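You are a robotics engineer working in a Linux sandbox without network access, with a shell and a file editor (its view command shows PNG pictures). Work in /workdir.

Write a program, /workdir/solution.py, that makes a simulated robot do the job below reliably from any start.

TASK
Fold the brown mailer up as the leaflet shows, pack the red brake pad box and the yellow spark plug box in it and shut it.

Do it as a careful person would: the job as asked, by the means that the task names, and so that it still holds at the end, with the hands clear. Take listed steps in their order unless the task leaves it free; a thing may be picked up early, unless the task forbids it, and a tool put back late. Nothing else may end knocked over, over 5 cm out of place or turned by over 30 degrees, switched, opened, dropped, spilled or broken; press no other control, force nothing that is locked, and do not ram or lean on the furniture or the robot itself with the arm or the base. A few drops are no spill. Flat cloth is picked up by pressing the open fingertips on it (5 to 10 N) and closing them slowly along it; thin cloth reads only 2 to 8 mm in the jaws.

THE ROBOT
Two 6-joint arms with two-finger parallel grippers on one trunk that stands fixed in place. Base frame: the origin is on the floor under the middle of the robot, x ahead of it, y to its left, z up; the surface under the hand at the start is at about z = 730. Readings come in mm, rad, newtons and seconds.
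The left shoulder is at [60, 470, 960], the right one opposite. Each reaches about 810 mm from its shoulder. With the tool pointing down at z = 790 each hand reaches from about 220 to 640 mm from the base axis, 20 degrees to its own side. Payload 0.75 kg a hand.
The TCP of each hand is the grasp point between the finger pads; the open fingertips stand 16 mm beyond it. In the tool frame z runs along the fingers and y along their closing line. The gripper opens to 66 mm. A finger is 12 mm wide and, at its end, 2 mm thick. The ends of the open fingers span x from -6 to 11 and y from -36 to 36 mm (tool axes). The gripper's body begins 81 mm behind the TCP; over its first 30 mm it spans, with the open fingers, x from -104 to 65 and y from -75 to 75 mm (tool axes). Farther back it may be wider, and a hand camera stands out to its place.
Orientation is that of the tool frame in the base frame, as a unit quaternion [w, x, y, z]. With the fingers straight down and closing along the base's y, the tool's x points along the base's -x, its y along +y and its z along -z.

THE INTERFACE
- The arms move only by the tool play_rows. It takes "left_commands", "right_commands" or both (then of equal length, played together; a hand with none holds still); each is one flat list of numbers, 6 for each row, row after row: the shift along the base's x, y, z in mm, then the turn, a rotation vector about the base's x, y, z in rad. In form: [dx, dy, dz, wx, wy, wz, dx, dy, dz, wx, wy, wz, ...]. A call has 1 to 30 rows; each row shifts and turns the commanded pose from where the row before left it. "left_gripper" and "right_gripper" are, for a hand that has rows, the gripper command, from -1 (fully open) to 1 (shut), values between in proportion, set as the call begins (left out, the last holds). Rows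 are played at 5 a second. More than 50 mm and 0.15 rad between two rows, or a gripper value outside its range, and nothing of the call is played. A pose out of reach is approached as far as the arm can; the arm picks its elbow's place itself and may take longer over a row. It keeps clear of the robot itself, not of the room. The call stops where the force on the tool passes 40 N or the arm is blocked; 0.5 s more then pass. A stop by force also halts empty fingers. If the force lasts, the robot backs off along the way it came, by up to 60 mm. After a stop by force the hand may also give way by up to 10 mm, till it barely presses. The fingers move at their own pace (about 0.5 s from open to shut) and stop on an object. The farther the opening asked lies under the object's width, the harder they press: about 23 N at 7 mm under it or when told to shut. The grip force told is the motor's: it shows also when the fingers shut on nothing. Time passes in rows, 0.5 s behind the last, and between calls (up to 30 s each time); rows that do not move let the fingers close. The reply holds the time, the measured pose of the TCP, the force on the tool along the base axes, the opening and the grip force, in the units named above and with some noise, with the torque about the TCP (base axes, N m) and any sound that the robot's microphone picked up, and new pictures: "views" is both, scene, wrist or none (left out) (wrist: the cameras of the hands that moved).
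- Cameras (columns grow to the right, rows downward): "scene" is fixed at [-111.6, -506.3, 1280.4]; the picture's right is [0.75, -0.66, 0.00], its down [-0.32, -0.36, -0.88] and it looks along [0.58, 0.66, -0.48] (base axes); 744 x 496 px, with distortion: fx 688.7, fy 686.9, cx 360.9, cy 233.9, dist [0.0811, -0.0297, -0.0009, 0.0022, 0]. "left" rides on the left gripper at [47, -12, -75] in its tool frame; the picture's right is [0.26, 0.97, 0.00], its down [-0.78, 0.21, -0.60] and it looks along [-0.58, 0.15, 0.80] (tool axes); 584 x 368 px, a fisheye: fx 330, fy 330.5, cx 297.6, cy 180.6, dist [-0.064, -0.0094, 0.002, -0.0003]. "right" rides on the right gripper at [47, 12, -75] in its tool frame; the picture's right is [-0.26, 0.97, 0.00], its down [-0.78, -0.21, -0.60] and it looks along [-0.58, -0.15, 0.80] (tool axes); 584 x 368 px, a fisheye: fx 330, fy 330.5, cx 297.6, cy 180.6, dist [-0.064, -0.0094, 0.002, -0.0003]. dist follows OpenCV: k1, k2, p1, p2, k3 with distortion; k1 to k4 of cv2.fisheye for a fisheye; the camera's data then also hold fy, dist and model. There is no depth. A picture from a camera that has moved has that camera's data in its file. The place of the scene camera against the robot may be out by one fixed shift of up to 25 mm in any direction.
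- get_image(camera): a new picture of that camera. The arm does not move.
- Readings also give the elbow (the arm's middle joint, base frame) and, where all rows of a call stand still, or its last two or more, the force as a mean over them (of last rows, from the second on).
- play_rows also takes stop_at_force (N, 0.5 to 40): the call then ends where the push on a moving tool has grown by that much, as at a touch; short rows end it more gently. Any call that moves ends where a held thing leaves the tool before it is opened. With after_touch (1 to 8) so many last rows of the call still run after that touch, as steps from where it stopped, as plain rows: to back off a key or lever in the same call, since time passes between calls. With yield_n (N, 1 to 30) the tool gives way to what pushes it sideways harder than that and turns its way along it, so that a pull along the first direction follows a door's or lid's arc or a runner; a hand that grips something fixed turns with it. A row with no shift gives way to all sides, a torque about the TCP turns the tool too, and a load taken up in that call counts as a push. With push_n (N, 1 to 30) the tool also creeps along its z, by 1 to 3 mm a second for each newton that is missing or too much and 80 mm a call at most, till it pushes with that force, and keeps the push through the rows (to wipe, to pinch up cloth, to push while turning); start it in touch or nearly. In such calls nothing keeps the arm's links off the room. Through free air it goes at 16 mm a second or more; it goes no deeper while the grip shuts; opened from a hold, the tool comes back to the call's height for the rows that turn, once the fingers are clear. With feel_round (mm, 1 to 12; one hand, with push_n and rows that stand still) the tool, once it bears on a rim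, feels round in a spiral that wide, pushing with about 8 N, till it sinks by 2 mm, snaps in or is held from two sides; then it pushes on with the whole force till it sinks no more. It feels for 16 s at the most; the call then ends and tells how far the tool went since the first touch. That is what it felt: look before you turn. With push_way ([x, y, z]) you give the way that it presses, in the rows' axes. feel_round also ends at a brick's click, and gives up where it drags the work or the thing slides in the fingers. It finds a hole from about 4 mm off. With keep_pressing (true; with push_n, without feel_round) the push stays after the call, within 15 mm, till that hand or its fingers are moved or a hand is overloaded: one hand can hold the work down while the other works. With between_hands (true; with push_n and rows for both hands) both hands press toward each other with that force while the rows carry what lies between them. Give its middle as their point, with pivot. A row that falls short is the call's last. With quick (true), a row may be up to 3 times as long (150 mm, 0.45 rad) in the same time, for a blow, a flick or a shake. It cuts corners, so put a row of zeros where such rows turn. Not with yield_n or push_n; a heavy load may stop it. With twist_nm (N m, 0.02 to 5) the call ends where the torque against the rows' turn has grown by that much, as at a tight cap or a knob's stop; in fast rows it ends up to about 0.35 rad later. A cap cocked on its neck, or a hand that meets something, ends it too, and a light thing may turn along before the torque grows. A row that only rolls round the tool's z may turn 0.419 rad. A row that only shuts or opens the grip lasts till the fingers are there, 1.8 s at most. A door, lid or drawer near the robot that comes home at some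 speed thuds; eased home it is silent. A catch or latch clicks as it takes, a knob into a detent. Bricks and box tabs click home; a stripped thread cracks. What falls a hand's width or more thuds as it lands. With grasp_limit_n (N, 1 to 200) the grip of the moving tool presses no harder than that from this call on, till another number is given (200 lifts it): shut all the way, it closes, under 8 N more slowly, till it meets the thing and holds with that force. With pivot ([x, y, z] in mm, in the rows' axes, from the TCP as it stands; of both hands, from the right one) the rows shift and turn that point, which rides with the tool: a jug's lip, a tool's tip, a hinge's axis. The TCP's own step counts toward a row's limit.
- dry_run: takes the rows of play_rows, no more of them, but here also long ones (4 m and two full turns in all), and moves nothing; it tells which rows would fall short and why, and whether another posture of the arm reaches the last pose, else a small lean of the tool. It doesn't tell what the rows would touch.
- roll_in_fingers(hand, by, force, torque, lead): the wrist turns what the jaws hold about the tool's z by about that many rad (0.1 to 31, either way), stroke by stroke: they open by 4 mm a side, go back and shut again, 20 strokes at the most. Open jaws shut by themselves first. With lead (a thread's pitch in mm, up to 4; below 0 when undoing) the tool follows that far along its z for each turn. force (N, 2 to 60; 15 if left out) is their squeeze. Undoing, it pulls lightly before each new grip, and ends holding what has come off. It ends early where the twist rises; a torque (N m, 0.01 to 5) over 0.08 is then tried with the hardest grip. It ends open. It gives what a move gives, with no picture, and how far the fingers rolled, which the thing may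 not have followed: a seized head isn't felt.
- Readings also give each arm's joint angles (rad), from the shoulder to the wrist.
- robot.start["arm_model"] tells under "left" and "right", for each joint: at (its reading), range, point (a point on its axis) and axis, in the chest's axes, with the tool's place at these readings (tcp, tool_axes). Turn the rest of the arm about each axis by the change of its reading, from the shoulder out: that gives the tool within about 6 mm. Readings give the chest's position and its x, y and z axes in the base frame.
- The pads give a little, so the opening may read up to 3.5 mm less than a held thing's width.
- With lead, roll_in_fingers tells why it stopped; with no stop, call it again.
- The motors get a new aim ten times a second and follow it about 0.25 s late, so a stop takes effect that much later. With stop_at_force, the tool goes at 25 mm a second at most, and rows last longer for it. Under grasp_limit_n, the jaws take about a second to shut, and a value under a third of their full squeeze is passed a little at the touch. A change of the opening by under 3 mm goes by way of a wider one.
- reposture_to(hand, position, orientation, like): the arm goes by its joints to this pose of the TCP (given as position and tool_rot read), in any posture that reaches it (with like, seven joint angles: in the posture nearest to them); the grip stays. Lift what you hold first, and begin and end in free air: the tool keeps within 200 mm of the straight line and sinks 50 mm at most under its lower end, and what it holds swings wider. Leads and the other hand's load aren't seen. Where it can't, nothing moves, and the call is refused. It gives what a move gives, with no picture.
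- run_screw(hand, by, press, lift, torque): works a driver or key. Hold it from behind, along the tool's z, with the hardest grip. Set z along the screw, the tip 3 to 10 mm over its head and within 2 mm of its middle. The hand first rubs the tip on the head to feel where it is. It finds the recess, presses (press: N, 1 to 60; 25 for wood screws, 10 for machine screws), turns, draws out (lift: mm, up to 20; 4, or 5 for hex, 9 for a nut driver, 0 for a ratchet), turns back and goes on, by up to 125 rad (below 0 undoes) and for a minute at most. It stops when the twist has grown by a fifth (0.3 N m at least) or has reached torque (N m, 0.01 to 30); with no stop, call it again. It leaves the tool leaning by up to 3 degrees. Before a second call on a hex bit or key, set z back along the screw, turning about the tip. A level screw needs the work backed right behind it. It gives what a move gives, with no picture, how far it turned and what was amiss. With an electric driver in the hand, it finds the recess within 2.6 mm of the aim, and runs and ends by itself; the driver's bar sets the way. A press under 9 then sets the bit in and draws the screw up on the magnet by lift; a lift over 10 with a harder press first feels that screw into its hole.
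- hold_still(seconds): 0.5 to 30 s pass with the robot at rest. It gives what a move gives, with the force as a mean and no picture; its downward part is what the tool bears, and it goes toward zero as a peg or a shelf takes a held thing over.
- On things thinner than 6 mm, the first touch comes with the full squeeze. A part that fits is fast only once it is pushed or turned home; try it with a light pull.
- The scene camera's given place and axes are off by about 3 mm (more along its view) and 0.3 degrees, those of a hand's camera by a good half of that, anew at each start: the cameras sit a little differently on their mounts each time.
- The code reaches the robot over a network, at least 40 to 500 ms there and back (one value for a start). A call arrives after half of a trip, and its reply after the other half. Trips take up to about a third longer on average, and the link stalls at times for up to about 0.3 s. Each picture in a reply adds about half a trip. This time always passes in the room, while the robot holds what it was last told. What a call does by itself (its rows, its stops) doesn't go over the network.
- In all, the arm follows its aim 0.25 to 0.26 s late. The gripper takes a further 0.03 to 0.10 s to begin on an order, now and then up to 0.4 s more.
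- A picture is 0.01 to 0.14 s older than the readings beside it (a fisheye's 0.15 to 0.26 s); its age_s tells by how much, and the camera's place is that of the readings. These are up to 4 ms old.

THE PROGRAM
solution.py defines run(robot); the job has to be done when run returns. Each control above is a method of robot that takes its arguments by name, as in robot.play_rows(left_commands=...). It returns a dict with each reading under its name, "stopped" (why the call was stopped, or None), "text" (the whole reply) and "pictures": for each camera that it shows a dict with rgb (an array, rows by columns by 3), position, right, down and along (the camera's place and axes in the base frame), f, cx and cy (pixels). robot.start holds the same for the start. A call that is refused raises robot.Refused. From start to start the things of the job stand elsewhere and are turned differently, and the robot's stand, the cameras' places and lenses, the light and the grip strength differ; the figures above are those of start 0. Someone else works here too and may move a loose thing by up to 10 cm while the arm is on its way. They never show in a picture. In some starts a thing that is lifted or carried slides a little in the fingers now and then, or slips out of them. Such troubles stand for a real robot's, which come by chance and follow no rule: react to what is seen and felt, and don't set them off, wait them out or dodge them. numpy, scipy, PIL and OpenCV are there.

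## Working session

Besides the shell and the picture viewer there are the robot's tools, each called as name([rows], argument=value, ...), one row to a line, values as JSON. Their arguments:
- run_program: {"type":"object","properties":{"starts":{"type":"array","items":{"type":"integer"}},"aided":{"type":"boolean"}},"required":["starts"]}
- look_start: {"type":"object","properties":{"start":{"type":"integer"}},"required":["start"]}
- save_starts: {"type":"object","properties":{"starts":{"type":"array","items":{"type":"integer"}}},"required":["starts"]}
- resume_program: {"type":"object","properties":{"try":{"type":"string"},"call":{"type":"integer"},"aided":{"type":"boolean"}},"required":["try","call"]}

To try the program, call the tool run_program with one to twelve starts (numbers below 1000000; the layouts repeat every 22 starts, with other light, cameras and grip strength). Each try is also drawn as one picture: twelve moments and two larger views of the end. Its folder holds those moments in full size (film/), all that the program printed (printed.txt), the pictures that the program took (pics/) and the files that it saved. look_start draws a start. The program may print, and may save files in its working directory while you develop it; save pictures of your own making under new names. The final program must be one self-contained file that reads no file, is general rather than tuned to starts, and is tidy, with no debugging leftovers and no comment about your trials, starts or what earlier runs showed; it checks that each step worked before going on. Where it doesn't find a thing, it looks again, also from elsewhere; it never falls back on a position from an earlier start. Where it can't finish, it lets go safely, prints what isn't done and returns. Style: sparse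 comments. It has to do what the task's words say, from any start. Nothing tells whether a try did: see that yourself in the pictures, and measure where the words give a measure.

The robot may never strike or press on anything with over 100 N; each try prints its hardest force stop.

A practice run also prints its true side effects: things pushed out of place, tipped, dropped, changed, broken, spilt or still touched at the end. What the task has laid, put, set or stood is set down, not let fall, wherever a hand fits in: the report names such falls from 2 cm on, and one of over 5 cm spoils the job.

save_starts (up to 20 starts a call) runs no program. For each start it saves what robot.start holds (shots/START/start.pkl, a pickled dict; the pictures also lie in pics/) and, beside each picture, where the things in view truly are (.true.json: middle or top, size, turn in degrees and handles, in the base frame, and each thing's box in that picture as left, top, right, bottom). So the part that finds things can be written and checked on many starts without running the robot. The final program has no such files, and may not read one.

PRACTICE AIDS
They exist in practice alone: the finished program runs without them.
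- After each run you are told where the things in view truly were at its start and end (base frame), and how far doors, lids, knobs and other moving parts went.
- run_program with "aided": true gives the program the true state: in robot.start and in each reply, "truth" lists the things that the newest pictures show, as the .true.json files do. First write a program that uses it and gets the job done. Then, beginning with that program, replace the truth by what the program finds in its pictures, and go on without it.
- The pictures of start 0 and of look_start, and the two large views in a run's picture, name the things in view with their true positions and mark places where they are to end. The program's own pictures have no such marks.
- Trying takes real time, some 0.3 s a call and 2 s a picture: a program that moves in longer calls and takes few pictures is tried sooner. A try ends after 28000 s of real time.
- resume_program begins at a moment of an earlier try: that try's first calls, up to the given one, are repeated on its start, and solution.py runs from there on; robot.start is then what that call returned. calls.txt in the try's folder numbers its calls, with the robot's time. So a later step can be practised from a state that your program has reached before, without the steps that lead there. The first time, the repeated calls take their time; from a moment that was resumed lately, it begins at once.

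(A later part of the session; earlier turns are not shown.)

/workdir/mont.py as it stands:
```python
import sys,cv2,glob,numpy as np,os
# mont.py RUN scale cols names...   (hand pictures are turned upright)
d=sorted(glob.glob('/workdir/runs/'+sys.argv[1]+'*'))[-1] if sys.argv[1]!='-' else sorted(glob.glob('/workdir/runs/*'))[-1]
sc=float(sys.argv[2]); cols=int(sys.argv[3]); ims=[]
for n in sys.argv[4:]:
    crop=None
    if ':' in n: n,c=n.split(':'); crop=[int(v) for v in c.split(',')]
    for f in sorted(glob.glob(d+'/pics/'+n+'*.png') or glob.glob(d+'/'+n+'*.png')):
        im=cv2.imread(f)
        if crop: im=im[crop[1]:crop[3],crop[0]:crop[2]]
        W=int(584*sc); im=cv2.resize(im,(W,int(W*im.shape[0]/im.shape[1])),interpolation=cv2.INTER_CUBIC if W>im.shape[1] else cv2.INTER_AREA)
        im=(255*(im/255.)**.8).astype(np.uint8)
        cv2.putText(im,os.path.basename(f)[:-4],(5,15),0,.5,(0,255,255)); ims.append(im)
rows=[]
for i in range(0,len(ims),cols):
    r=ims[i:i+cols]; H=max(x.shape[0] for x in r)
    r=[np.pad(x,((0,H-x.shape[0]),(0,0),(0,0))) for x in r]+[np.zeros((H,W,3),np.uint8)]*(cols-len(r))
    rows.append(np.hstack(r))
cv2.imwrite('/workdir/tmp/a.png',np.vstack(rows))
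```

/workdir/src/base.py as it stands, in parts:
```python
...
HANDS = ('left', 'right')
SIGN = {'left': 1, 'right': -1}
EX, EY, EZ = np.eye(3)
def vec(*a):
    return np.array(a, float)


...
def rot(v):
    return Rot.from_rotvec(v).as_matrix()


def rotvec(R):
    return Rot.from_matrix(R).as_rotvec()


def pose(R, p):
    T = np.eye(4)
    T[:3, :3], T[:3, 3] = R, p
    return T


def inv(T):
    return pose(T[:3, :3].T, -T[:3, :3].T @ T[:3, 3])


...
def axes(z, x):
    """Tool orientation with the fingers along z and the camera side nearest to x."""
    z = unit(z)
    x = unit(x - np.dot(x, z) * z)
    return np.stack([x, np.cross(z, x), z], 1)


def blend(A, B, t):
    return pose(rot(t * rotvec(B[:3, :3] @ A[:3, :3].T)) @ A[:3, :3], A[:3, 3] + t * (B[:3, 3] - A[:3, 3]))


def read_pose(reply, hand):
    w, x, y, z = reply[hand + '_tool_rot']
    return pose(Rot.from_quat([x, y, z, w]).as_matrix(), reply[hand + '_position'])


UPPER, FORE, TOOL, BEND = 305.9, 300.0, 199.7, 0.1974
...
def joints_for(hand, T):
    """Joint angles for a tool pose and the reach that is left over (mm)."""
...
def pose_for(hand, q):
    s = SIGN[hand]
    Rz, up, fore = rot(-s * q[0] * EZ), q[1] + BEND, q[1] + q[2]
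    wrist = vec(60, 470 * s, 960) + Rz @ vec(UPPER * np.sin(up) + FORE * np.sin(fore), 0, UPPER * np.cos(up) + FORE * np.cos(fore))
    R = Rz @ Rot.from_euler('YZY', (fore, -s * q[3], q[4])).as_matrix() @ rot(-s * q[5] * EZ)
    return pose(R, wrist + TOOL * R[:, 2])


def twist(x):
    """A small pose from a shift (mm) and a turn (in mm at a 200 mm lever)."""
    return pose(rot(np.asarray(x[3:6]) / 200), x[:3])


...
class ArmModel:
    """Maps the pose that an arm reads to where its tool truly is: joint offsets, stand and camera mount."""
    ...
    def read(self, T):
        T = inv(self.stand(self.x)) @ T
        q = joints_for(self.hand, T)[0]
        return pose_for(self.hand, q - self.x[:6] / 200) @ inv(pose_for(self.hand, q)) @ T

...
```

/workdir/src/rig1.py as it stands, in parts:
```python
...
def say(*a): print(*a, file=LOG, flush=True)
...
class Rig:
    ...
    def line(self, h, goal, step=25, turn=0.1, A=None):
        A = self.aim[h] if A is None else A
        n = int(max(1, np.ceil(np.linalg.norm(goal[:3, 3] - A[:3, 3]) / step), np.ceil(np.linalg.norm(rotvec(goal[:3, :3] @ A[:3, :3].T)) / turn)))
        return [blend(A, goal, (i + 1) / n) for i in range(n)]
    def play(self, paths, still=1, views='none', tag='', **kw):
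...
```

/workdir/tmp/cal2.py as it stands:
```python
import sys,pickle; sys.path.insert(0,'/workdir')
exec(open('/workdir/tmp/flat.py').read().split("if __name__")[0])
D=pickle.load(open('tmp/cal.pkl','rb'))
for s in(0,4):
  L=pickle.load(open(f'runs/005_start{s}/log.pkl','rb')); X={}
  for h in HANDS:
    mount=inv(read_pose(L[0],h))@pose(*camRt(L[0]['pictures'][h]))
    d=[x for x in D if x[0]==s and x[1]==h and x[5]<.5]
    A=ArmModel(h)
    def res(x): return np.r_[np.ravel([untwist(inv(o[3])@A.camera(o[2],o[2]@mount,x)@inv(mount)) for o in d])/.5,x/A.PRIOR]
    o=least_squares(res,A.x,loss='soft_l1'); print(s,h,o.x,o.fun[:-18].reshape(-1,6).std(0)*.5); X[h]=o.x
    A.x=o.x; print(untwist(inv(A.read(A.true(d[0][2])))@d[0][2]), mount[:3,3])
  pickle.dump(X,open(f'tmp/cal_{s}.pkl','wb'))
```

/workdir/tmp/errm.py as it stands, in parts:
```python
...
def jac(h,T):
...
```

```bash
cd /workdir; cat > src/exp.py <<'E'
START, STATE = 4, None
def job(rig):
    L, R = 'left', 'right'
    rb = rig.robot
    rig.play({h: rig.line(h, pose(axes(-EZ, -EX), (330, 200 * SIGN[h], 900))) for h in HANDS})
    def scan(name, z, x, y, tz):
        G = pose(axes(vec(*z), vec(*x)), (350, y, tz)) @ pose(np.eye(3), -16 * EZ); A = read_pose(rig.last, L)
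        rows = list(G[:3, 3] - A[:3, 3]) + list(rotvec(G[:3, :3] @ A[:3, :3].T)) + [-8, 0, 0, 0, 0, 0] * 29
        t = rb.dry_run(left_commands=[float(v) for v in rows])['text']
        import re
        m = re.search(r'row (\d+)', t)
        say(name, y, tz, 'tip x', 350 - 8 * (int(m.group(1)) - 2) if m else None, t[:150] if name == 'cam-in' else t[-60:])
    for y in (60, 200):
        scan('cam-in', (0, 0, -1), (-1, 0, 0), y, 731)
    scan('y-along-u', (0, 0, -1), (0, 1, 0), 60, 731)
    scan('y-along-u', (0, 0, -1), (0, 1, 0), 60, 790)
    scan('d405-in', (0, 0, -1), (1, .1, 0), 60, 731)
    scan('tilt55 cam-in', (0, -.82, -.57), (-1, 0, 0), 140, 731)
    scan('tilt55 cam-down', (0, -.82, -.57), (0, 1, 0), 140, 731)
    scan('fwd20 cam-in', (-.34, 0, -.94), (-1, 0, 0), 60, 731)
    scan('back20 cam-in', (.34, 0, -.94), (-1, 0, 0), 60, 731)
    rng = np.random.default_rng(0)
    cur = {h: (vec(330, 200 * SIGN[h], 900), vec(0, 0, 0)) for h in HANDS}
    for k in range(130):
        paths = {}
        sc = rng.choice([2, 5, 15, 50]); step = rng.choice([3, 8, 25]) if sc < 50 else rng.choice([10, 25])
        for h in HANDS:
            s = SIGN[h]
            while True:
                p = cur[h][0] + rng.normal(size=3) * sc; w = cur[h][1] + rng.normal(size=3) * sc / 250 * (k % 2)
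                T = pose(rot(w) @ axes(vec(0, -.4 * s, -1), -EX), p)
                off = 0 if (k < 65) == (h == L) else 130
                if 290 < p[0] < 450 and -5 < s * p[1] - 40 < 250 and (s * p[1] > 40 + off or s * p[1] > s * cur[h][0][1]) and 800 < p[2] < 910 and np.abs(w).max() < .45 and joints_for(h, T)[1] > 25: break
            cur[h] = p, w; paths[h] = rig.line(h, T, step, step / 250)
        rig.play(paths, still=int(k % 3 == 0))
        rig.last['paths'] = paths
    r = rb.play_rows(left_commands=[0]*12, push_n=3, push_way=[0,0,-1]); say(r['text'][:1500].replace('\n', ' | '))
E
cat src/base.py src/rig1.py src/exp.py > solution.py
```

```text
(no output)
```

run_program(starts=[4], aided=true)

```text
start 4: the program ran to its end; ended at 219 s after 141 calls; force stops 0; side effects: none; picture: runs/009_start4/film.png
truly, at the start (base frame, mm): brown mailer middle [306.0, 24.0, 731.0], turned -98.0 degrees; red brake pad box middle [545.0, -137.0, 741.0], turned 14.0 degrees; brown mailer inside top [310.0, 24.0, 733.0], turned -98.0 degrees; yellow spark plug box middle [524.0, -251.0, 741.0], turned 76.0 degrees; round orange lens middle [405.0, -300.0, 754.0], turned -90.0 degrees; round orange lens middle [305.0, -300.0, 754.0], turned -90.0 degrees; chrome reflector bowl middle [370.0, -385.0, 741.0], turned -90.0 degrees; blue jet kit box middle [324.0, -230.0, 739.0], turned -90.0 degrees; large white bulb middle [280.0, -417.0, 757.0], turned -90.0 degrees; brown mailer left outer wall middle [324.0, 146.0, 731.0], turned to -0.0 degrees (shut 90.0, open 0.0); brown mailer left back ear middle [400.0, 124.0, 731.0], turned to 0.0 degrees (shut 90.0, open 0.0); brown mailer back wall middle [386.0, 13.0, 731.0], turned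 to -0.0 degrees (shut 90.0, open 0.0); black lamp housing middle [485.0, -435.0, 744.0], turned -90.0 degrees; brown mailer left wall top middle [328.0, 178.0, 731.0], turned to -0.0 degrees (shut 90.0, open 0.0); red reflector button middle [360.0, -457.0, 737.0], turned -90.0 degrees; brown mailer left front ear middle [244.0, 147.0, 731.0], turned to -0.0 degrees (shut 90.0, open 0.0)
truly, at the end (base frame, mm): brown mailer middle [306.0, 24.0, 731.0], turned -98.0 degrees; red brake pad box middle [545.0, -137.0, 741.0], turned 14.0 degrees; brown mailer inside top [310.0, 24.0, 733.0], turned -98.0 degrees; yellow spark plug box middle [524.0, -251.0, 741.0], turned 76.0 degrees; round orange lens middle [405.0, -300.0, 754.0], turned -90.0 degrees; brown mailer left inner wall middle [333.0, 209.0, 731.0], turned to -0.0 degrees (shut 90.0, open 0.0); blue jet kit box middle [324.0, -230.0, 739.0], turned -90.0 degrees; brown mailer left wall top middle [328.0, 178.0, 731.0], turned to -0.0 degrees (shut 90.0, open 0.0); brown mailer left back ear middle [400.0, 124.0, 731.0], turned to 0.0 degrees (shut 90.0, open 0.0); brown mailer right lid wing middle [449.0, -101.0, 731.0], turned to 0.0 degrees (shut 90.0, open 0.0); brown mailer right back ear middle [368.0, -98.0, 731.0], turned to 0.0 degrees (shut 90.0, open 0.0); brown mailer left outer wall middle [324.0, 146.0, 731.0], turned to -0.0 degrees (shut 90.0, open 0.0); round orange lens middle [305.0, -300.0, 754.0], turned -90.0 degrees; brown mailer right inner wall middle [279.0, -160.0, 731.0], turned to -0.0 degrees (shut 90.0, open 0.0); brown mailer left lid wing middle [479.0, 103.0, 731.0], turned to 0.0 degrees (shut 90.0, open 0.0); brown mailer right wall top middle [284.0, -129.0, 731.0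], turned to -0.0 degrees (shut 90.0, open 0.0)
truly, parts that move: brown mailer left outer wall turns from 90 (shut) to 0 (open) degrees: -0 at the start, -0 to -0 on the way, -0 at the end; brown mailer left back ear turns from 90 (shut) to 0 (open) degrees: 0 at the start, 0 to 0 on the way, 0 at the end; brown mailer back wall turns from 90 (shut) to 0 (open) degrees: -0 at the start, -0 to -0 on the way, -0 at the end; brown mailer left wall top turns from 90 (shut) to 0 (open) degrees: -0 at the start, -0 to -0 on the way, -0 at the end; brown mailer left front ear turns from 90 (shut) to 0 (open) degrees: -0 at the start, -0 to -0 on the way, -0 at the end; brown mailer left inner wall turns from 90 (shut) to 0 (open) degrees: -0 at the start, -0 to -0 on the way, -0 at the end; brown mailer right inner wall turns from 90 (shut) to 0 (open) degrees: -0 at the start, -0 to -0 on the way, -0 at the end; brown mailer right wall top turns from 90 (shut) to 0 (open) degrees: -0 at the start, -0 to -0 on the way, -0 at the end
```

```bash
cd /workdir; d=$(ls -d runs/* | tail -1); grep -v "^[0-9]" $d/log.txt; grep -c "reach\|stopped" $d/log.txt
```

```text
cam-in 60 731 tip x 246 left hand would fall short: row 15, 16, 17, 18, 19, 20, 21, 22, 23, 24, 25, 26, 27, 28, 29, 30 (row 15: the arm would meet the robot's body; short by 
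cam-in 200 731 tip x 238 left hand would fall short: row 16, 17, 18, 19, 20, 21, 22, 23, 24, 25, 26, 27, 28, 29, 30 (row 16: the arm would meet the robot's body; short by 11.0
y-along-u 60 731 tip x 254 d 0.0 rad; no clear posture reaches the last pose from here)
y-along-u 60 790 tip x 230 d 0.0 rad; no clear posture reaches the last pose from here)
d405-in 60 731 tip x 206 d 0.0 rad; no clear posture reaches the last pose from here)
tilt55 cam-in 140 731 tip x 246 d 0.0 rad; no clear posture reaches the last pose from here)
tilt55 cam-down 140 731 tip x 254 d 0.0 rad; no clear posture reaches the last pose from here)
fwd20 cam-in 60 731 tip x 182 d 0.0 rad; no clear posture reaches the last pose from here)
back20 cam-in 60 731 tip x 270 d 0.0 rad; no clear posture reaches the last pose from here)
time_s: 219.2 | left_position: [405.3, 219.6, 867.3] | left_tool_rot: [-0.223, 0.091, 0.965, -0.107] | left_contact_force: [2.3, -0.9, 3.6] | left_mean force: [0.74, -0.23, 3.59] | left_wrist_torque: [0.2, 0.24, -0.09] | left_opening: 66.0 | left_gripper_force: 0.0 | left_joint angles: [0.463, 0.593, 0.0, 1.435, 0.36, 1.477, 0.175] | left_elbow: [254.0, 373.1, 1174.8] | right_position: [405.9, -188.2, 869.9] | right_tool_rot: [-0.039, 0.031, 0.982, 0.184] | right_contact_force: [3.9, 1.0, 2.3] | right_mean force: [3.45, 1.63, 2.66] | right_wrist_torque: [-0.17, 0.17, 0.14] | right_opening: 66.0 | right_gripper_force: 0.0 | right_joint angles: [0.527, 0.368, 0.0, 1.777, 0.454, 0.915, 0.325] | right_elbow: [200.9, -387.8, 1217.9] | left joints allow a turn about the tool's z of: [3.142, -2.793] | chest position: [0.1, 0.1, 960.1] | chest axes: [[1.0, 0.0, 0.0], [0.0, 1.0, 0.0], [0.0, 0.0, 1.0]]
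7
```

```bash
cd /workdir
cat > tmp/hys.py <<'E'
import sys,pickle; sys.path.insert(0,'/workdir')
exec(open('/workdir/tmp/errm.py').read().split('for s in(0,4)')[0])
from scipy.optimize import least_squares
np.set_printoptions(precision=2,suppress=True,linewidth=200)
L=pickle.load(open('runs/009_start4/log.pkl','rb'))
print([ (i,k) for i,r in enumerate(L) for k in r if 'reach' in k], [r['stopped'] for r in L if r['stopped']])
for h in HANDS:
    C=[r['cmd'][h] for r in L[1:]]; Mm=[read_pose(r,h) for r in L[1:]]
    qm=np.array([joints_for(h,T)[0] for T in Mm]); G=np.array([jac(h,T)[1] for T in Mm]); Js=np.array([jac(h,T)[0] for T in Mm])
    def sim(x):
        qc=np.array([joints_for(h,pose(T[:3,:3]@rot(x[3:6]/200),T[:3,3]+x[:3]))[0] for T in C])
        tgt=qc+G*np.r_[0,x[6:10],0]/1000; f=np.abs(x[10:16])/1000+np.abs(G)*np.r_[0,x[16:18],0,0,0]/1000
        q=qm[0]; out=[q]
        for k in range(1,len(C)):
            q=np.clip(qm[k-1],tgt[k]-f[k],tgt[k]+f[k]); out.append(q)
        return np.array(out),tgt,f
    def res(x):
        e=np.einsum('kij,kj->ki',Js,qm-sim(x)[0]); return np.r_[(e*np.r_[1,1,1,100,100,100])[1:].ravel(),x/50]
    o=least_squares(res,np.r_[np.zeros(10),3,13,6,3,3,3,0,0.],loss='soft_l1')
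    print(h,o.x,'\n rms',o.fun[:-18].reshape(-1,6).std(0))
    q,tgt,f=sim(o.x)
    for j in range(6):
        d=np.diff(qm[:,j]); e=(qm-tgt)[1:,j]*1000
        print('  j',j,' '.join('%s %.1f+-%.1f'%(n,np.median(e[m]),e[m].std()) for n,m in(('big-',d<-.03),('small-',(d<-.001)&(d>-.03)),('small+',(d>.001)&(d<.03)),('big+',d>.03))),'g',G[:,j].mean().round(2))
E
python3 tmp/hys.py
```

```text
[] []
left [-0.73  0.48  8.26  3.48 -2.06 -0.41  2.88  1.32 -8.11  9.88  2.78  3.86  6.8   3.33  3.12  3.42  1.44  0.05] 
 rms [0.92 0.89 0.77 0.32 0.31 0.34]
  j 0 big- 2.0+-2.8 small- 2.9+-2.2 small+ -2.4+-2.9 big+ -1.8+-2.0 g 0.0
  j 1 big- 11.4+-2.2 small- 9.6+-4.4 small+ -12.4+-4.4 big+ -12.4+-2.9 g 5.44
  j 2 big- 7.1+-3.1 small- 6.3+-4.7 small+ -6.0+-4.3 big+ -5.2+-4.1 g 2.91
  j 3 big- 2.3+-7.6 small- 1.3+-6.1 small+ -2.9+-5.3 big+ -4.2+-14.0 g 0.15
  j 4 big- 0.9+-4.4 small- 3.9+-4.9 small+ -3.3+-4.0 big+ -4.6+-3.4 g 0.02
  j 5 big- 6.1+-11.6 small- 2.9+-7.3 small+ -2.9+-8.1 big+ -2.2+-8.1 g -0.0
right [ 0.29 -0.54  6.65 -1.03 -3.59  0.49  3.76  0.2   5.11 14.    2.77  1.43  5.79  2.48  2.94  3.2   1.63  0.42] 
 rms [0.66 0.67 0.8  0.29 0.26 0.25]
  j 0 big- 2.1+-2.8 small- 2.9+-2.1 small+ -3.1+-2.2 big+ -2.3+-2.3 g 0.0
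  j 1 big- 10.5+-2.8 small- 10.5+-2.8 small+ -10.4+-5.9 big+ -10.6+-3.1 g 5.91
  j 2 big- 6.7+-3.4 small- 6.0+-4.8 small+ -6.4+-4.9 big+ -6.3+-2.4 g 2.98
  j 3 big- 3.8+-4.2 small- 2.5+-4.5 small+ -1.0+-3.8 big+ -2.5+-5.5 g -0.07
  j 4 big- 1.9+-3.3 small- 3.0+-4.5 small+ -2.2+-3.2 big+ -5.9+-4.2 g 0.01
  j 5 big- 4.1+-4.6 small- 1.7+-5.0 small+ -4.6+-6.2 big+ -3.7+-5.7 g 0.0
```

```bash
cd /workdir
cat > src/rig.py <<'E'


TIP = pose(np.eye(3), (2.5, 0, 16))
PLAY = vec(2.8, 11.5, 6.5, 3.2, 3.1, 3.3) / 1000
GIVE = vec(0, 3.3, 1.0, 0, 10, 0) / 1000


def sag(hand, q):
    """How far gravity pulls each joint from its aim."""
    elbow = UPPER * np.sin(q[1] + BEND)
    fore = FORE * np.sin(q[1] + q[2])
    out = 80 * (np.sin(q[1] + q[2]) * np.cos(q[4]) + np.cos(q[1] + q[2]) * np.sin(q[4]) * np.cos(q[3]))
    wrist = 80 * (np.cos(q[1] + q[2]) * np.sin(q[4]) + np.sin(q[1] + q[2]) * np.cos(q[4]) * np.cos(q[3]))
    return GIVE * 9.81e-3 * vec(0, 2.1 * elbow + 1.3 * fore + 0.9 * out, 1.3 * fore + 0.9 * out, 0, 0.9 * wrist, 0)


class Hand:
    """One arm. Poses are those of the point midway between the fingertips, as it truly stands."""

    def __init__(self, name, reply):
        self.name, self.sign, self.model = name, SIGN[name], ArmModel(name)
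        self.slack, self.grip = np.zeros(6), -1.0
        self.take(reply)
        self.cmd = self.drive(self.reading)
        self.aim, self.goal = self.now, self.reading

    def take(self, reply):
        self.reading = read_pose(reply, self.name)
        self.opening = reply[self.name + '_opening']
        self.force = vec(*reply[self.name + '_contact_force'])

    @property
    def now(self):
        return self.model.true(self.reading) @ TIP

    def drive(self, T):
        q = joints_for(self.name, T)[0]
        return pose_for(self.name, q + PLAY * self.slack - sag(self.name, q)) @ inv(pose_for(self.name, q)) @ T

    def row(self, G):
        T = self.model.read(G @ inv(TIP))
        step = joints_for(self.name, T)[0] - joints_for(self.name, self.goal)[0]
        self.slack = np.clip(self.slack + step / 0.0012, -1, 1)
        A, self.cmd = self.cmd, self.drive(T)
        self.aim, self.goal = G, T
        return np.r_[self.cmd[:3, 3] - A[:3, 3], rotvec(self.cmd[:3, :3] @ A[:3, :3].T)]

    def trim(self):
        """In free air, what is left between aim and reading is an error in the tracked command."""
        self.cmd = self.drive(self.reading)
        self.goal = self.reading


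def line(A, B, step=30, turn=0.11):
    n = max(np.linalg.norm(B[:3, 3] - A[:3, 3]) / step, np.linalg.norm(rotvec(B[:3, :3] @ A[:3, :3].T)) / turn)
    n = max(1, int(np.ceil(n - 1e-6)))
    return [blend(A, B, (i + 1) / n) for i in range(n)]


def through(A, points, step=30, turn=0.11):
    path = []
    for B in points:
        path += line(A, B, step, turn)
        A = B
    return path


def moved(T, d):
    return pose(T[:3, :3], T[:3, 3] + d)


class Rig:
    def __init__(self, robot):
        self.robot, self.reply = robot, robot.start
        self.left, self.right = self.hands = [Hand(h, robot.start) for h in HANDS]

    def play(self, paths, grips=None, free=(), still=0, views='none', **options):
        """Plays the paths together. Hands named in free end clear of everything."""
        n = max(len(p) for p in paths.values()) + still
        for hand, grip in (grips or {}).items():
            hand.grip = grip
        for k in range(0, n, 30):
            args = {}
            for hand, path in paths.items():
                rows = [hand.row(path[min(i, len(path) - 1)]) for i in range(k, min(n, k + 30))]
                args[hand.name + '_commands'] = [float(x) for x in np.ravel(rows)]
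                args[hand.name + '_gripper'] = float(hand.grip)
            self.reply = self.robot.play_rows(**args, views=views if k + 30 >= n else 'none', **options)
            for hand in self.hands:
                hand.take(self.reply)
            if self.reply['stopped']:
                for hand in paths:
                    hand.cmd, hand.goal, hand.aim = hand.reading, hand.reading, hand.now
                    hand.slack[:] = 0
            self.noted(paths)
            if self.reply['stopped']:
                return False
        for hand in free:
            hand.trim()
        return True

    def noted(self, paths):
        pass

    def go(self, hand, *points, step=30, turn=0.11, grip=None, free=False, **options):
        return self.play({hand: through(hand.aim, points, step, turn)}, None if grip is None else {hand: grip}, [hand] * free, **options)
E
cat > src/debug.py <<'E'


import pickle, json, os, sys, copy
np.set_printoptions(precision=1, suppress=True, linewidth=200)
LOG = open('log.txt', 'w')
def say(*a): print(*a, file=LOG, flush=True)
SHORT = {'front wall':'F','back wall':'B','left front ear':'lfe','right front ear':'rfe','left back ear':'lbe','right back ear':'rbe','left outer wall':'lo','right outer wall':'ro','left wall top':'lt','right wall top':'rt','left inner wall':'li','right inner wall':'ri','lid':'lid','left lid wing':'lw','right lid wing':'rw','tuck flap':'tuck'}
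def truth_dict(r):
    return {SHORT[t['name'][13:]]: t['now'] for t in r.get('truth', []) if 'now' in t and t['name'][13:] in SHORT}
def truth_pose(r):
    T = [t for t in r.get('truth', []) if t['name'] == 'brown mailer']
    if not T: return None
    m = T[0]
    return pose(rot(EZ * np.radians(m['yaw'] + 90)), (*m['centre'][:2], 730))
def truth_line(r):
    out = ['M%d,%d,%d %d t%d' % (*t['centre'], t['yaw'], t['tilt']) for t in r.get('truth', []) if t['name'] == 'brown mailer']
    return ' '.join(out + ['%s=%.0f' % kv for kv in sorted(truth_dict(r).items()) if abs(kv[1]) > .9])
class DebugRig(Rig):
    def __init__(self, robot, s=None, state=None):
        super().__init__(robot)
        self.log, self.tag, self.M = [robot.start], '', truth_pose(robot.start)
        if state:
            r = pickle.load(open('/workdir/runs/%s/log.pkl' % state[0], 'rb'))[state[1]]
            self.log = [None] * state[1] + [r]
            for h in self.hands:
                h.__dict__.update({k: v for k, v in r['hands'][h.name].items() if k != 'x'}); h.model.x = r['hands'][h.name]['x']
            self.M = r['M']
        elif s is not None:
            X = pickle.load(open('/workdir/tmp/cal_%d.pkl' % s, 'rb'))
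            for h in self.hands: h.model.x = X[h.name]; h.aim = h.now
    def noted(self, paths):
        r = dict(self.reply); self.log.append(r)
        r['hands'] = {h.name: dict({k: copy.deepcopy(v) for k, v in h.__dict__.items() if k != 'model'}, x=h.model.x.copy()) for h in self.hands}
        r['M'] = self.M
        Mi = inv(self.M)
        s = ' | '.join('%s %s d%s F%s o%.0f' % (h.name[0], (Mi @ h.aim)[:3, 3].round().astype(int), (Mi @ h.now)[:3, 3] - (Mi @ h.aim)[:3, 3], (h.force @ self.M[:3, :3]).round().astype(int), h.opening) for h in paths)
        extra = [(k + ':' + str(r[k]))[:70] for k in r if 'reach' in k or 'sound' in k or 'hear' in k]
        say(len(self.log) - 1, self.tag, ' '.join(s.split()), (r['stopped'] or '')[:75], *extra, truth_line(r))
    def at(self, p, z, x):
        return self.M @ pose(axes(vec(*z), vec(*x)), p)
    def save(self):
        pickle.dump(self.log, open('log.pkl', 'wb'))
def run(robot):
    rig = DebugRig(robot, START, STATE)
    try: job(rig)
    finally: rig.save()
E
cat > src/exp.py <<'E'
START, STATE = 4, None
def job(rig):
    L, R = rig.hands
    rad = np.radians
    hold = lambda z: rig.at((10, -25, z), (0, .35, -1), (-1, 0, 0))
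    def fin(p, t, y):
        return rig.at(p, (0, -np.sin(rad(t)), -np.cos(rad(t))), (-1, 0, 0)) @ pose(np.eye(3), (0, -y, 0))
    rig.play({L: line(L.aim, fin((75, 143, 40), 12, 33)), R: line(R.aim, hold(40))}, {R: 1}, rig.hands)
    rig.play({L: line(L.aim, fin((75, 143, 10), 12, 33), 10), R: line(R.aim, hold(12), 10)}, free=rig.hands)
    rig.go(R, hold(-9), step=5)
    def arc(u, t, y, a0, a1, r, n=3):
        return [fin((u, 90 + r * np.cos(rad(a)), 1.4 + r * np.sin(rad(a)) - 1.4 * np.cos(rad(a))), t, y) for a in np.linspace(a0, a1, n + 1)[1:]]
    rig.tag = 'A'
    rig.go(L, fin((75, 143, -1.5), 12, 33), step=4)
    z0 = (inv(rig.M) @ L.now @ pose(np.eye(3), (0, 33, 0)))[2, 3]; say('z0', z0)
    rig.go(L, fin((75, 131, z0 - .7), 12, 33), step=3)
    for a in range(0, 90, 15):
        rig.go(L, *arc(75, 12 + a * .4, 33, a, a + 15, 41), step=4)
    rig.tag = 'let go'
    rig.go(L, fin((75, 150, 50), 45, 33), step=8, still=3, free=True)
    rig.go(L, L.aim, still=20)
    rig.tag = 'B'
    rig.go(L, fin((-70, 143, 70), 28, -2) @ pose(rot(EZ * 0), (0, 0, 0)), grip=1, free=True) if False else None
    def cl(p, t):
        return rig.at(p, (-.3, -np.sin(rad(t)), -np.cos(rad(t))), (-1, 0, 0))
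    rig.go(L, cl((-65, 145, 70), 28), grip=1, free=True)
    rig.go(L, cl((-65, 145, 10), 28), step=15, free=True)
    rig.go(L, cl((-65, 145, -1), 28), step=4)
    z0 = (inv(rig.M) @ L.now)[2, 3]; say('z0', z0)
    rig.go(L, cl((-65, 133, z0 - .7), 28), step=3)
    for a in range(0, 60, 15):
        rig.go(L, *[cl((-65, 92 + 41 * np.cos(rad(b)), z0 + 41 * np.sin(rad(b))), 28) for b in (a + 5, a + 10, a + 15)], step=4)
    rig.tag = 'let go'
    rig.go(L, cl((-65, 150, 45), 28), step=8, still=3, free=True, views='both')
E
cat > mk.sh <<'E'
cd /workdir; cat src/base.py src/rig.py src/debug.py src/exp.py > solution.py
E
cat > lg.sh <<'E'
cd /workdir; d=$(ls -d runs/* | tail -1); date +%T; echo $d; tail -n +${1:-1} $d/log.txt; ls $d/pics/*.png | xargs -n1 basename | tr '\n' ' ' | tail -c 200
E
sh mk.sh
```

```text
(no output)
```

run_program(starts=[4], aided=true)

```text
start 4: the program ran to its end; ended at 41 s after 22 calls; force stops 0; side effects: mailer is still touched; picture: runs/010_start4/film.png
truly, at the start (base frame, mm): brown mailer middle [306.0, 24.0, 731.0], turned -98.0 degrees; red brake pad box middle [545.0, -137.0, 741.0], turned 14.0 degrees; brown mailer inside top [310.0, 24.0, 733.0], turned -98.0 degrees; yellow spark plug box middle [524.0, -251.0, 741.0], turned 76.0 degrees; round orange lens middle [405.0, -300.0, 754.0], turned -90.0 degrees; round orange lens middle [305.0, -300.0, 754.0], turned -90.0 degrees; chrome reflector bowl middle [370.0, -385.0, 741.0], turned -90.0 degrees; blue jet kit box middle [324.0, -230.0, 739.0], turned -90.0 degrees; large white bulb middle [280.0, -417.0, 757.0], turned -90.0 degrees; brown mailer left outer wall middle [324.0, 146.0, 731.0], turned to -0.0 degrees (shut 90.0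, open 0.0); brown mailer left back ear middle [400.0, 124.0, 731.0], turned to 0.0 degrees (shut 90.0, open 0.0); brown mailer back wall middle [386.0, 13.0, 731.0], turned to -0.0 degrees (shut 90.0, open 0.0); black lamp housing middle [485.0, -435.0, 744.0], turned -90.0 degrees; brown mailer left wall top middle [328.0, 178.0, 731.0], turned to -0.0 degrees (shut 90.0, open 0.0); red reflector button middle [360.0, -457.0, 737.0], turned -90.0 degrees; brown mailer left front ear middle [244.0, 147.0, 731.0], turned to -0.0 degrees (shut 90.0, open 0.0)
truly, at the end (base frame, mm): brown mailer middle [311.0, 31.0, 731.0], turned -100.0 degrees; red brake pad box middle [545.0, -137.0, 741.0], turned 14.0 degrees; brown mailer inside top [315.0, 31.0, 733.0], turned -100.0 degrees; yellow spark plug box middle [524.0, -251.0, 741.0], turned 76.0 degrees; brown mailer left front ear middle [252.0, 155.0, 732.0], turned to -0.0 degrees (shut 90.0, open 0.0); brown mailer back wall middle [391.0, 18.0, 731.0], turned to 0.0 degrees (shut 90.0, open 0.0); brown mailer left wall top middle [337.0, 184.0, 732.0], turned to -0.0 degrees (shut 90.0, open 0.0); brown mailer left outer wall middle [331.0, 152.0, 731.0], turned to 0.0 degrees (shut 90.0, open 0.0); brown mailer left inner wall middle [342.0, 215.0, 732.0], turned to -0.0 degrees (shut 90.0, open 0.0); brown mailer right outer wall middle [291.0, -89.0, 732.0], turned to 0.0 degrees (shut 90.0, open 0.0); brown mailer front wall middle [232.0, 45.0, 732.0], turned to 0.1 degrees (shut 90.0, open 0.0); brown mailer right back ear middle [370.0, -92.0, 732.0], turned to 0.0 degrees (shut 90.0, open 0.0); brown mailer right front ear middle [214.0, -66.0, 732.0], turned to 0.0 degrees (shut 90.0, open 0.0);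 brown mailer right wall top middle [285.0, -121.0, 732.0], turned to -0.0 degrees (shut 90.0, open 0.0); brown mailer lid middle [468.0, 5.0, 732.0], turned to -0.0 degrees (shut 90.0, open 0.0); brown mailer right inner wall middle [280.0, -152.0, 732.0], turned to -0.0 degrees (shut 90.0, open 0.0)
truly, parts that move: brown mailer left outer wall turns from 90 (shut) to 0 (open) degrees: -0 at the start, -0 to -0 on the way, 0 at the end; brown mailer left back ear turns from 90 (shut) to 0 (open) degrees: 0 at the start, 0 to 5.5 on the way, 0 at the end; brown mailer back wall turns from 90 (shut) to 0 (open) degrees: -0 at the start, -0 to -0 on the way, 0 at the end; brown mailer left wall top turns from 90 (shut) to 0 (open) degrees: -0 at the start, -0 to -0 on the way, -0 at the end; brown mailer left front ear turns from 90 (shut) to 0 (open) degrees: -0 at the start, -0.2 to -0 on the way, -0 at the end; brown mailer left lid wing turns from 90 (shut) to 0 (open) degrees: 0 at the start, 0 to 0 on the way, 0 at the end; brown mailer right outer wall turns from 90 (shut) to 0 (open) degrees: -0 at the start, -0 to -0 on the way, 0 at the end; brown mailer front wall turns from 90 (shut) to 0 (open) degrees: 0 at the start, 0 to 0.1 on the way, 0.1 at the end
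```

```bash
sh /workdir/lg.sh
```

```text
16:23:06
runs/010_start4
1  l [ 75 111 47] d[ 1.8 -1.8 -0.4] F[0 0 4] o66 | r [ 10 -25 40] d[-1.5 -1.2 1.8] F[-4 -9 3] o0  M306,24,731 -98 t0
2  l [ 75 111 17] d[-0. 0.2 -0.8] F[ 2 -1 3] o66 | r [ 10 -25 12] d[1.8 1.4 0.5] F[-3 -9 4] o0  M306,24,731 -98 t0
3  r [ 10 -25 -9] d[ 1.6 6.9 11.6] F[ -4 -10 18] o0  M309,30,731 -98 t0
4 A l [ 75 111 5] d[1.1 1. 2.8] F[-6 6 9] o66  M309,30,731 -98 t0
z0 1.1876316549761485
5 A l [75 99 7] d[ 2.8 12.4 0.4] F[-14 13 10] o66  M309,31,731 -99 t0
6 A l [75 97 18] d[ 4.6 13.1 -5.3] F[ 3 3 -7] o66  M310,31,731 -99 t0 lbe=6
7 A l [75 94 31] d[-3.6 0.8 -3.7] F[ 0 0 -7] o66  M310,30,731 -100 t0
8 A l [75 89 43] d[-2.5 2. -3.4] F[ 0 0 -5] o66  M311,31,731 -100 t0
9 A l [75 82 53] d[-2.5 2.3 -2.1] F[ 0 0 -6] o66  M311,31,731 -100 t0
10 A l [75 74 60] d[-3. 1.8 -1.1] F[-5 3 -1] o66  M311,31,731 -100 t0
11 A l [75 65 64] d[-0.1 2.2 -0.1] F[-8 4 3] o66  M311,31,731 -100 t0
12 let go l [ 75 127 73] d[-1.1 2.5 -2.3] F[ 8 -4 -7] o66  M311,31,731 -100 t0
13 let go l [ 75 127 73] d[ 0.1 -2.4 1. ] F[ 3 0 -6] o66  M311,31,731 -100 t0
14 B l [-65 145 70] d[ 0.8 -0.9 1.3] F[ 7 -4 -7] o0  M311,31,731 -100 t0
15 B l [-65 145 10] d[-1.6 -0.7 -0.2] F[-4 3 5] o0  M311,31,731 -100 t0
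16 B l [-65 145 -1] d[0.5 0.2 5.4] F[-10 10 23] o0  M311,31,731 -100 t0
z0 4.3619282378417665
17 B l [-65 133 4] d[ 1.3 -0.7 3.5] F[-3 1 -1] o0  M311,31,731 -100 t0
18 B l [-65 132 15] d[ 0.9 0.9 -0.4] F[ 6 -4 -7] o0  M311,31,731 -100 t0
19 B l [-65 128 25] d[-0. 1.3 -0.9] F[-1 1 -7] o0  M311,31,731 -100 t0
20 B l [-65 121 33] d[-0.2 1.5 -0.8] F[ 0 1 -8] o0  M311,31,731 -100 t0
21 B l [-65 112 40] d[ 0.9 0.2 -0.5] F[ 4 -2 -6] o0  M311,31,731 -100 t0
22 let go l [-65 150 45] d[ 0.1 2. -1.2] F[ 6 -4 -7] o0  M311,31,731 -100 t0
000_left.png 000_right.png 000_scene.png 028_left.png 028_scene.png 
```

```bash
cd /workdir; python3 - <<'E'
s=open('src/base.py').read()
s=s.replace('''def twist(x):''','''def jacobian(hand, q, point):
    """How a point that rides with the tool moves with each joint (mm per rad)."""
    s = SIGN[hand]
    Rz, shoulder = rot(-s * q[0] * EZ), vec(60, 470 * s, 960)
    elbow = shoulder + UPPER * Rz @ rot((q[1] + BEND) * EY) @ EZ
    fore = Rz @ rot((q[1] + q[2]) * EY) @ EZ
    wrist, bend = elbow + FORE * fore, rot(-s * q[3] * fore) @ Rz @ EY
    ways = (-s * EZ, Rz @ EY, Rz @ EY, -s * fore, bend, -s * rot(q[4] * bend) @ fore)
    return np.cross(ways, point - np.array([shoulder, shoulder, elbow, wrist, wrist, wrist])).T


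def twist(x):''')
open('src/base.py','w').write(s)
E
cat > src/exp.py <<'E'
START, STATE = 4, None
def job(rig):
    L, R = rig.hands
    rig.M = pose(np.eye(3), (0, 0, 730))
    for p, z in (((480, 205), (0, 0, -1)), ((480, 205), (0, -.5, -1)), ((470, 205), (.5, -.2, -1)), ((420, 235), (-.35, -.35, -1))):
        P = lambda d: rig.at(vec(*p, 0) + d, z, (-1, 0, 0))
        rig.go(L, P(vec(0, 0, 30)), grip=1, free=True)
        rig.go(L, P(vec(0, 0, 8)), step=8, free=True)
        rig.tag = 'fit'
        for d in ((0, 0, -3), (0, 0, -6), (0, 0, -9), (4, 0, -9), (8, 0, -9), (0, 0, -9), (-7, 0, -9), (0, 0, -9), (0, 7, -9), (0, 0, -9), (0, -7, -9), (0, 0, -9), (0, 0, -4)):
            rig.go(L, P(vec(*d)), step=3, still=2)
        rig.tag = ''
        rig.go(L, P(vec(0, 0, 30)), step=10, free=True)
E
sh mk.sh
```

```text
(no output)
```

run_program(starts=[4], aided=true)

```text
start 4: the program ran to its end; ended at 109 s after 64 calls; force stops 4, the hardest at 40 N; side effects: none; picture: runs/011_start4/film.png
truly, at the start (base frame, mm): brown mailer middle [306.0, 24.0, 731.0], turned -98.0 degrees; red brake pad box middle [545.0, -137.0, 741.0], turned 14.0 degrees; brown mailer inside top [310.0, 24.0, 733.0], turned -98.0 degrees; yellow spark plug box middle [524.0, -251.0, 741.0], turned 76.0 degrees; round orange lens middle [405.0, -300.0, 754.0], turned -90.0 degrees; round orange lens middle [305.0, -300.0, 754.0], turned -90.0 degrees; chrome reflector bowl middle [370.0, -385.0, 741.0], turned -90.0 degrees; blue jet kit box middle [324.0, -230.0, 739.0], turned -90.0 degrees; large white bulb middle [280.0, -417.0, 757.0], turned -90.0 degrees; brown mailer left outer wall middle [324.0, 146.0, 731.0], turned to -0.0 degrees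 (shut 90.0, open 0.0); brown mailer left back ear middle [400.0, 124.0, 731.0], turned to 0.0 degrees (shut 90.0, open 0.0); brown mailer back wall middle [386.0, 13.0, 731.0], turned to -0.0 degrees (shut 90.0, open 0.0); black lamp housing middle [485.0, -435.0, 744.0], turned -90.0 degrees; brown mailer left wall top middle [328.0, 178.0, 731.0], turned to -0.0 degrees (shut 90.0, open 0.0); red reflector button middle [360.0, -457.0, 737.0], turned -90.0 degrees; brown mailer left front ear middle [244.0, 147.0, 731.0], turned to -0.0 degrees (shut 90.0, open 0.0)
truly, at the end (base frame, mm): brown mailer middle [306.0, 24.0, 731.0], turned -98.0 degrees; red brake pad box middle [545.0, -137.0, 741.0], turned 14.0 degrees; brown mailer inside top [310.0, 24.0, 733.0], turned -98.0 degrees; yellow spark plug box middle [524.0, -251.0, 741.0], turned 76.0 degrees; brown mailer left inner wall middle [333.0, 209.0, 731.0], turned to -0.0 degrees (shut 90.0, open 0.0); brown mailer left back ear middle [400.0, 124.0, 731.0], turned to 0.0 degrees (shut 90.0, open 0.0); brown mailer left wall top middle [328.0, 178.0, 731.0], turned to -0.0 degrees (shut 90.0, open 0.0); brown mailer left lid wing middle [479.0, 103.0, 731.0], turned to 0.0 degrees (shut 90.0, open 0.0); brown mailer left outer wall middle [324.0, 146.0, 731.0], turned to -0.0 degrees (shut 90.0, open 0.0); brown mailer left front ear middle [244.0, 147.0, 731.0], turned to -0.0 degrees (shut 90.0, open 0.0); round orange lens middle [405.0, -300.0, 754.0], turned -90.0 degrees; brown mailer back wall middle [386.0, 13.0, 731.0], turned to -0.0 degrees (shut 90.0, open 0.0); brown mailer lid middle [464.0, 1.0, 731.0], turned to -0.0 degrees (shut 90.0, open 0.0); round orange lens middle [305.0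, -300.0, 754.0], turned -90.0 degrees; chrome reflector bowl middle [370.0, -385.0, 741.0], turned -90.0 degrees; brown mailer tuck flap middle [538.0, -9.0, 731.0], turned to -0.0 degrees (shut 90.0, open 0.0)
truly, parts that move: brown mailer left outer wall turns from 90 (shut) to 0 (open) degrees: -0 at the start, -0 to -0 on the way, -0 at the end; brown mailer left back ear turns from 90 (shut) to 0 (open) degrees: 0 at the start, 0 to 0 on the way, 0 at the end; brown mailer back wall turns from 90 (shut) to 0 (open) degrees: -0 at the start, -0 to -0 on the way, -0 at the end; brown mailer left wall top turns from 90 (shut) to 0 (open) degrees: -0 at the start, -0 to -0 on the way, -0 at the end; brown mailer left front ear turns from 90 (shut) to 0 (open) degrees: -0 at the start, -0 to -0 on the way, -0 at the end; brown mailer left lid wing turns from 90 (shut) to 0 (open) degrees: 0 at the start, 0 to 0 on the way, 0 at the end; brown mailer left inner wall turns from 90 (shut) to 0 (open) degrees: -0 at the start, -0 to -0 on the way, -0 at the end; brown mailer lid turns from 90 (shut) to 0 (open) degrees: -0 at the start, -0 to -0 on the way, -0 at the end
```

```bash
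cd /workdir; sh lg.sh | cut -c1-75 | head -34; cat > tmp/stiff.py <<'E'
import sys,pickle,glob; sys.path.insert(0,'/workdir')
exec(open('/workdir/src/base.py').read()+open('/workdir/src/rig.py').read())
from scipy.optimize import least_squares
np.set_printoptions(precision=2,suppress=True,linewidth=200)
L=pickle.load(open(sorted(glob.glob('runs/011*'))[-1]+'/log.pkl','rb')); h='left'
E=[];Js=[];F=[]
for r in L[1:]:
    H=r['hands'][h]; T=H['reading']; q=joints_for(h,T)[0]
    e=q-joints_for(h,H['goal'])[0]; J=jacobian(h,q,(T@TIP)[:3,3])/1000
    if (T@TIP)[2,3]<738 and H['aim'][2,3]<729: E.append(e);Js.append(J);F.append(H['force'])
E=np.array(E);Js=np.array(Js);F=np.array(F); W=1/vec(3,6,4,3,3,3)*1000
def est(k):
    out=[];rs=[]
    for e,J in zip(E,Js):
        A=J.T/k[:,None]; f=np.linalg.lstsq(A*W[:,None],e*W,rcond=None)[0]; out.append(f); rs.append((A@f-e)*W)
    return np.array(out),np.array(rs)
k0=vec(43,265,227,10,37,10.4)
def res(x):
    f,r=est(k0*np.exp(x)); return np.r_[r.ravel(),((f-F)/vec(6,6,4)).ravel(),x/2]
o=least_squares(res,np.zeros(6),loss='soft_l1'); k=k0*np.exp(o.x); print(len(E),k)
f,r=est(k); print(r.std(0)); print(np.c_[E*1000,f,F][::3].round(0))
E
python3 tmp/stiff.py
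```

```text
16:26:38
runs/011_start4
1  l [480 205 30] d[ 1.5 -0.2 1.1] F[-9 6 3] o0  M306,24,731 -98 t0
2  l [480 205 8] d[ 0.3 -1.2 -0.1] F[ 1 -1 3] o0  M306,24,731 -98 t0
3 fit l [480 205 -3] d[0.2 0.9 4.3] F[-10 7 15] o0  M306,24,731 -98 t0
4 fit l [480 205 -6] d[0.3 1. 7.2] F[-18 10 18] o0  M306,24,731 -98 t0
5 fit l [480 205 -9] d[ 0.5 0.9 10.1] F[-14 9 25] o0  M306,24,731 -98 t0
6 fit l [484 205 -9] d[-3.5 0.9 10.2] F[-25 14 28] o0  M306,24,731 -98 t0
7 fit l [482 204 1] d[0. 0. 0.] F[-10 5 14] o0 stopped in row 3 (left hand)
8 fit l [480 205 -9] d[ 1.5 -1. 10.1] F[ 4 -4 7] o0  M306,24,731 -98 t0
9 fit l [473 205 -9] d[ 4.6 0.9 10.4] F[12 -7 -6] o0  M306,24,731 -98 t0
10 fit l [480 205 -9] d[ 4.8 -0.2 14.7] F[-10 6 2] o0  M306,24,731 -98 t0
11 fit l [480 212 -9] d[ 3.8 -0.3 10.7] F[11 -7 -6] o0  M306,24,731 -98 t0
12 fit l [480 205 -9] d[ 5.1 -0.1 13.7] F[-9 6 4] o0  M306,24,731 -98 t0
13 fit l [480 198 -9] d[ 5.7 -0.7 14. ] F[-10 7 3] o0  M306,24,731 -98 t0
14 fit l [480 205 -9] d[ 4.9 0. 11.6] F[10 -8 -6] o0  M306,24,731 -98 t0
15 fit l [480 205 -4] d[ 4.6 0.2 10.3] F[10 -8 -8] o0  M306,24,731 -98 t0
16  l [480 205 30] d[3.3 1.6 9.2] F[ 1 -1 -7] o0  M306,24,731 -98 t0
17  l [480 205 30] d[ 0.5 -0.9 -0.4] F[11 -4 -5] o0  M306,24,731 -98 t0
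18  l [480 205 8] d[ 0.7 -1.8 4.7] F[-8 3 4] o0  M306,24,731 -98 t0
19 fit l [480 205 -3] d[ 1.8 -0. 5.1] F[-14 7 14] o0  M306,24,731 -98 t0
20 fit l [480 205 -6] d[1.9 0. 8. ] F[-16 10 20] o0  M306,24,731 -98 t0
21 fit l [480 205 -9] d[ 2. -0. 10.8] F[-20 12 26] o0  M306,24,731 -98 t0
22 fit l [482 205 2] d[0. 0. 0.] F[-2 3 5] o0 stopped in row 4 (left hand):
23 fit l [488 205 -9] d[ 6.1 -2.4 11.9] F[-8 4 5] o0  M306,24,731 -98 t0
24 fit l [480 205 -9] d[ 9. 0. 11.6] F[11 -3 -4] o0  M306,24,731 -98 t0
25 fit l [473 205 -9] d[ 9.7 0.8 11.6] F[11 -2 -5] o0  M306,24,731 -98 t0
26 fit l [480 205 -9] d[ 6.7 -1.6 12.4] F[-9 3 3] o0  M306,24,731 -98 t0
27 fit l [480 212 -9] d[ 6.3 -3.9 11.7] F[ 9 -4 -7] o0  M306,24,731 -98 t0
28 fit l [480 205 -9] d[ 6.4 -2.3 12.2] F[-8 5 4] o0  M306,24,731 -98 t0
29 fit l [480 198 -9] d[ 7.5 -3.3 13.3] F[-3 1 4] o0  M306,24,731 -98 t0
30 fit l [480 205 -9] d[ 5.7 -5.3 11.5] F[10 -4 -6] o0  M306,24,731 -98 t0
31 fit l [480 205 -4] d[ 5.1 -1.6 9.1] F[ 9 -4 -8] o0  M306,24,731 -98 t0
32  l [480 205 30] d[ 5.2 -0.6 7.6] F[ 7 -3 -8] o0  M306,24,731 -98 t0
48 [22901.81    94.51  3968.87     0.29   282.08   366.47]
[1.58 0.03 1.78 0.   0.14 5.83]
[[ -0. -11.   4.  -4.   5.  -0.  -6.   4.   5. -10.   7.  15.]
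 [  4. -26.  11.  -4.  23.   4. -26.  17.  19. -25.  14.  28.]
 [ -2. -34.  10.  -8.  -1.   1.   0.  -0.   6. -10.   6.   2.]
 [ -1. -33.  11. -11.  -9.   3.   9.  -6.   1. -10.   7.   3.]
 [ -3.  -7.  -7.  -6.  15.   3. -19.   3.  10. -14.   7.  14.]
 [ -1. -20.  -8.  -2.   7.  -0.  -8.   3.   8.  -8.   4.   5.]
 [ -5. -23.  -1.  11.   0. -17.  -0.   2.   5.  -9.   3.   3.]
 [  0. -24.  -5.   4.  -2.  -6.   3.   2.   4.  -3.   1.   4.]
 [  6. -16.   3. -60.   3.  63.  -3.   5.   6. -12.   7.  18.]
 [  2. -32.  10.  -5.  -7.  -1.   1.  -7.   4. -14.   9.  15.]
 [  4. -29.   1.   9.   3.  -8.  -6.   6.   9. -12.   9.  16.]
 [ -8. -29.   2. -12.   5.  11.  -7.  10.  11. -11.  10.  13.]
 [ -1. -12.  -2.   3.  10.  -3. -10.   3.   8. -13.   8.  19.]
 [ -2. -24.   4.   5.  31.   2. -33.  10.  24. -20.  12.  30.]
 [  3. -38.  20.  -1.  -7.   0.  10.   1.   4. -14.   7.  11.]
 [-14. -32.   8.   1.   1.  -1.   1.   2.   7. -10.   8.   9.]]
```

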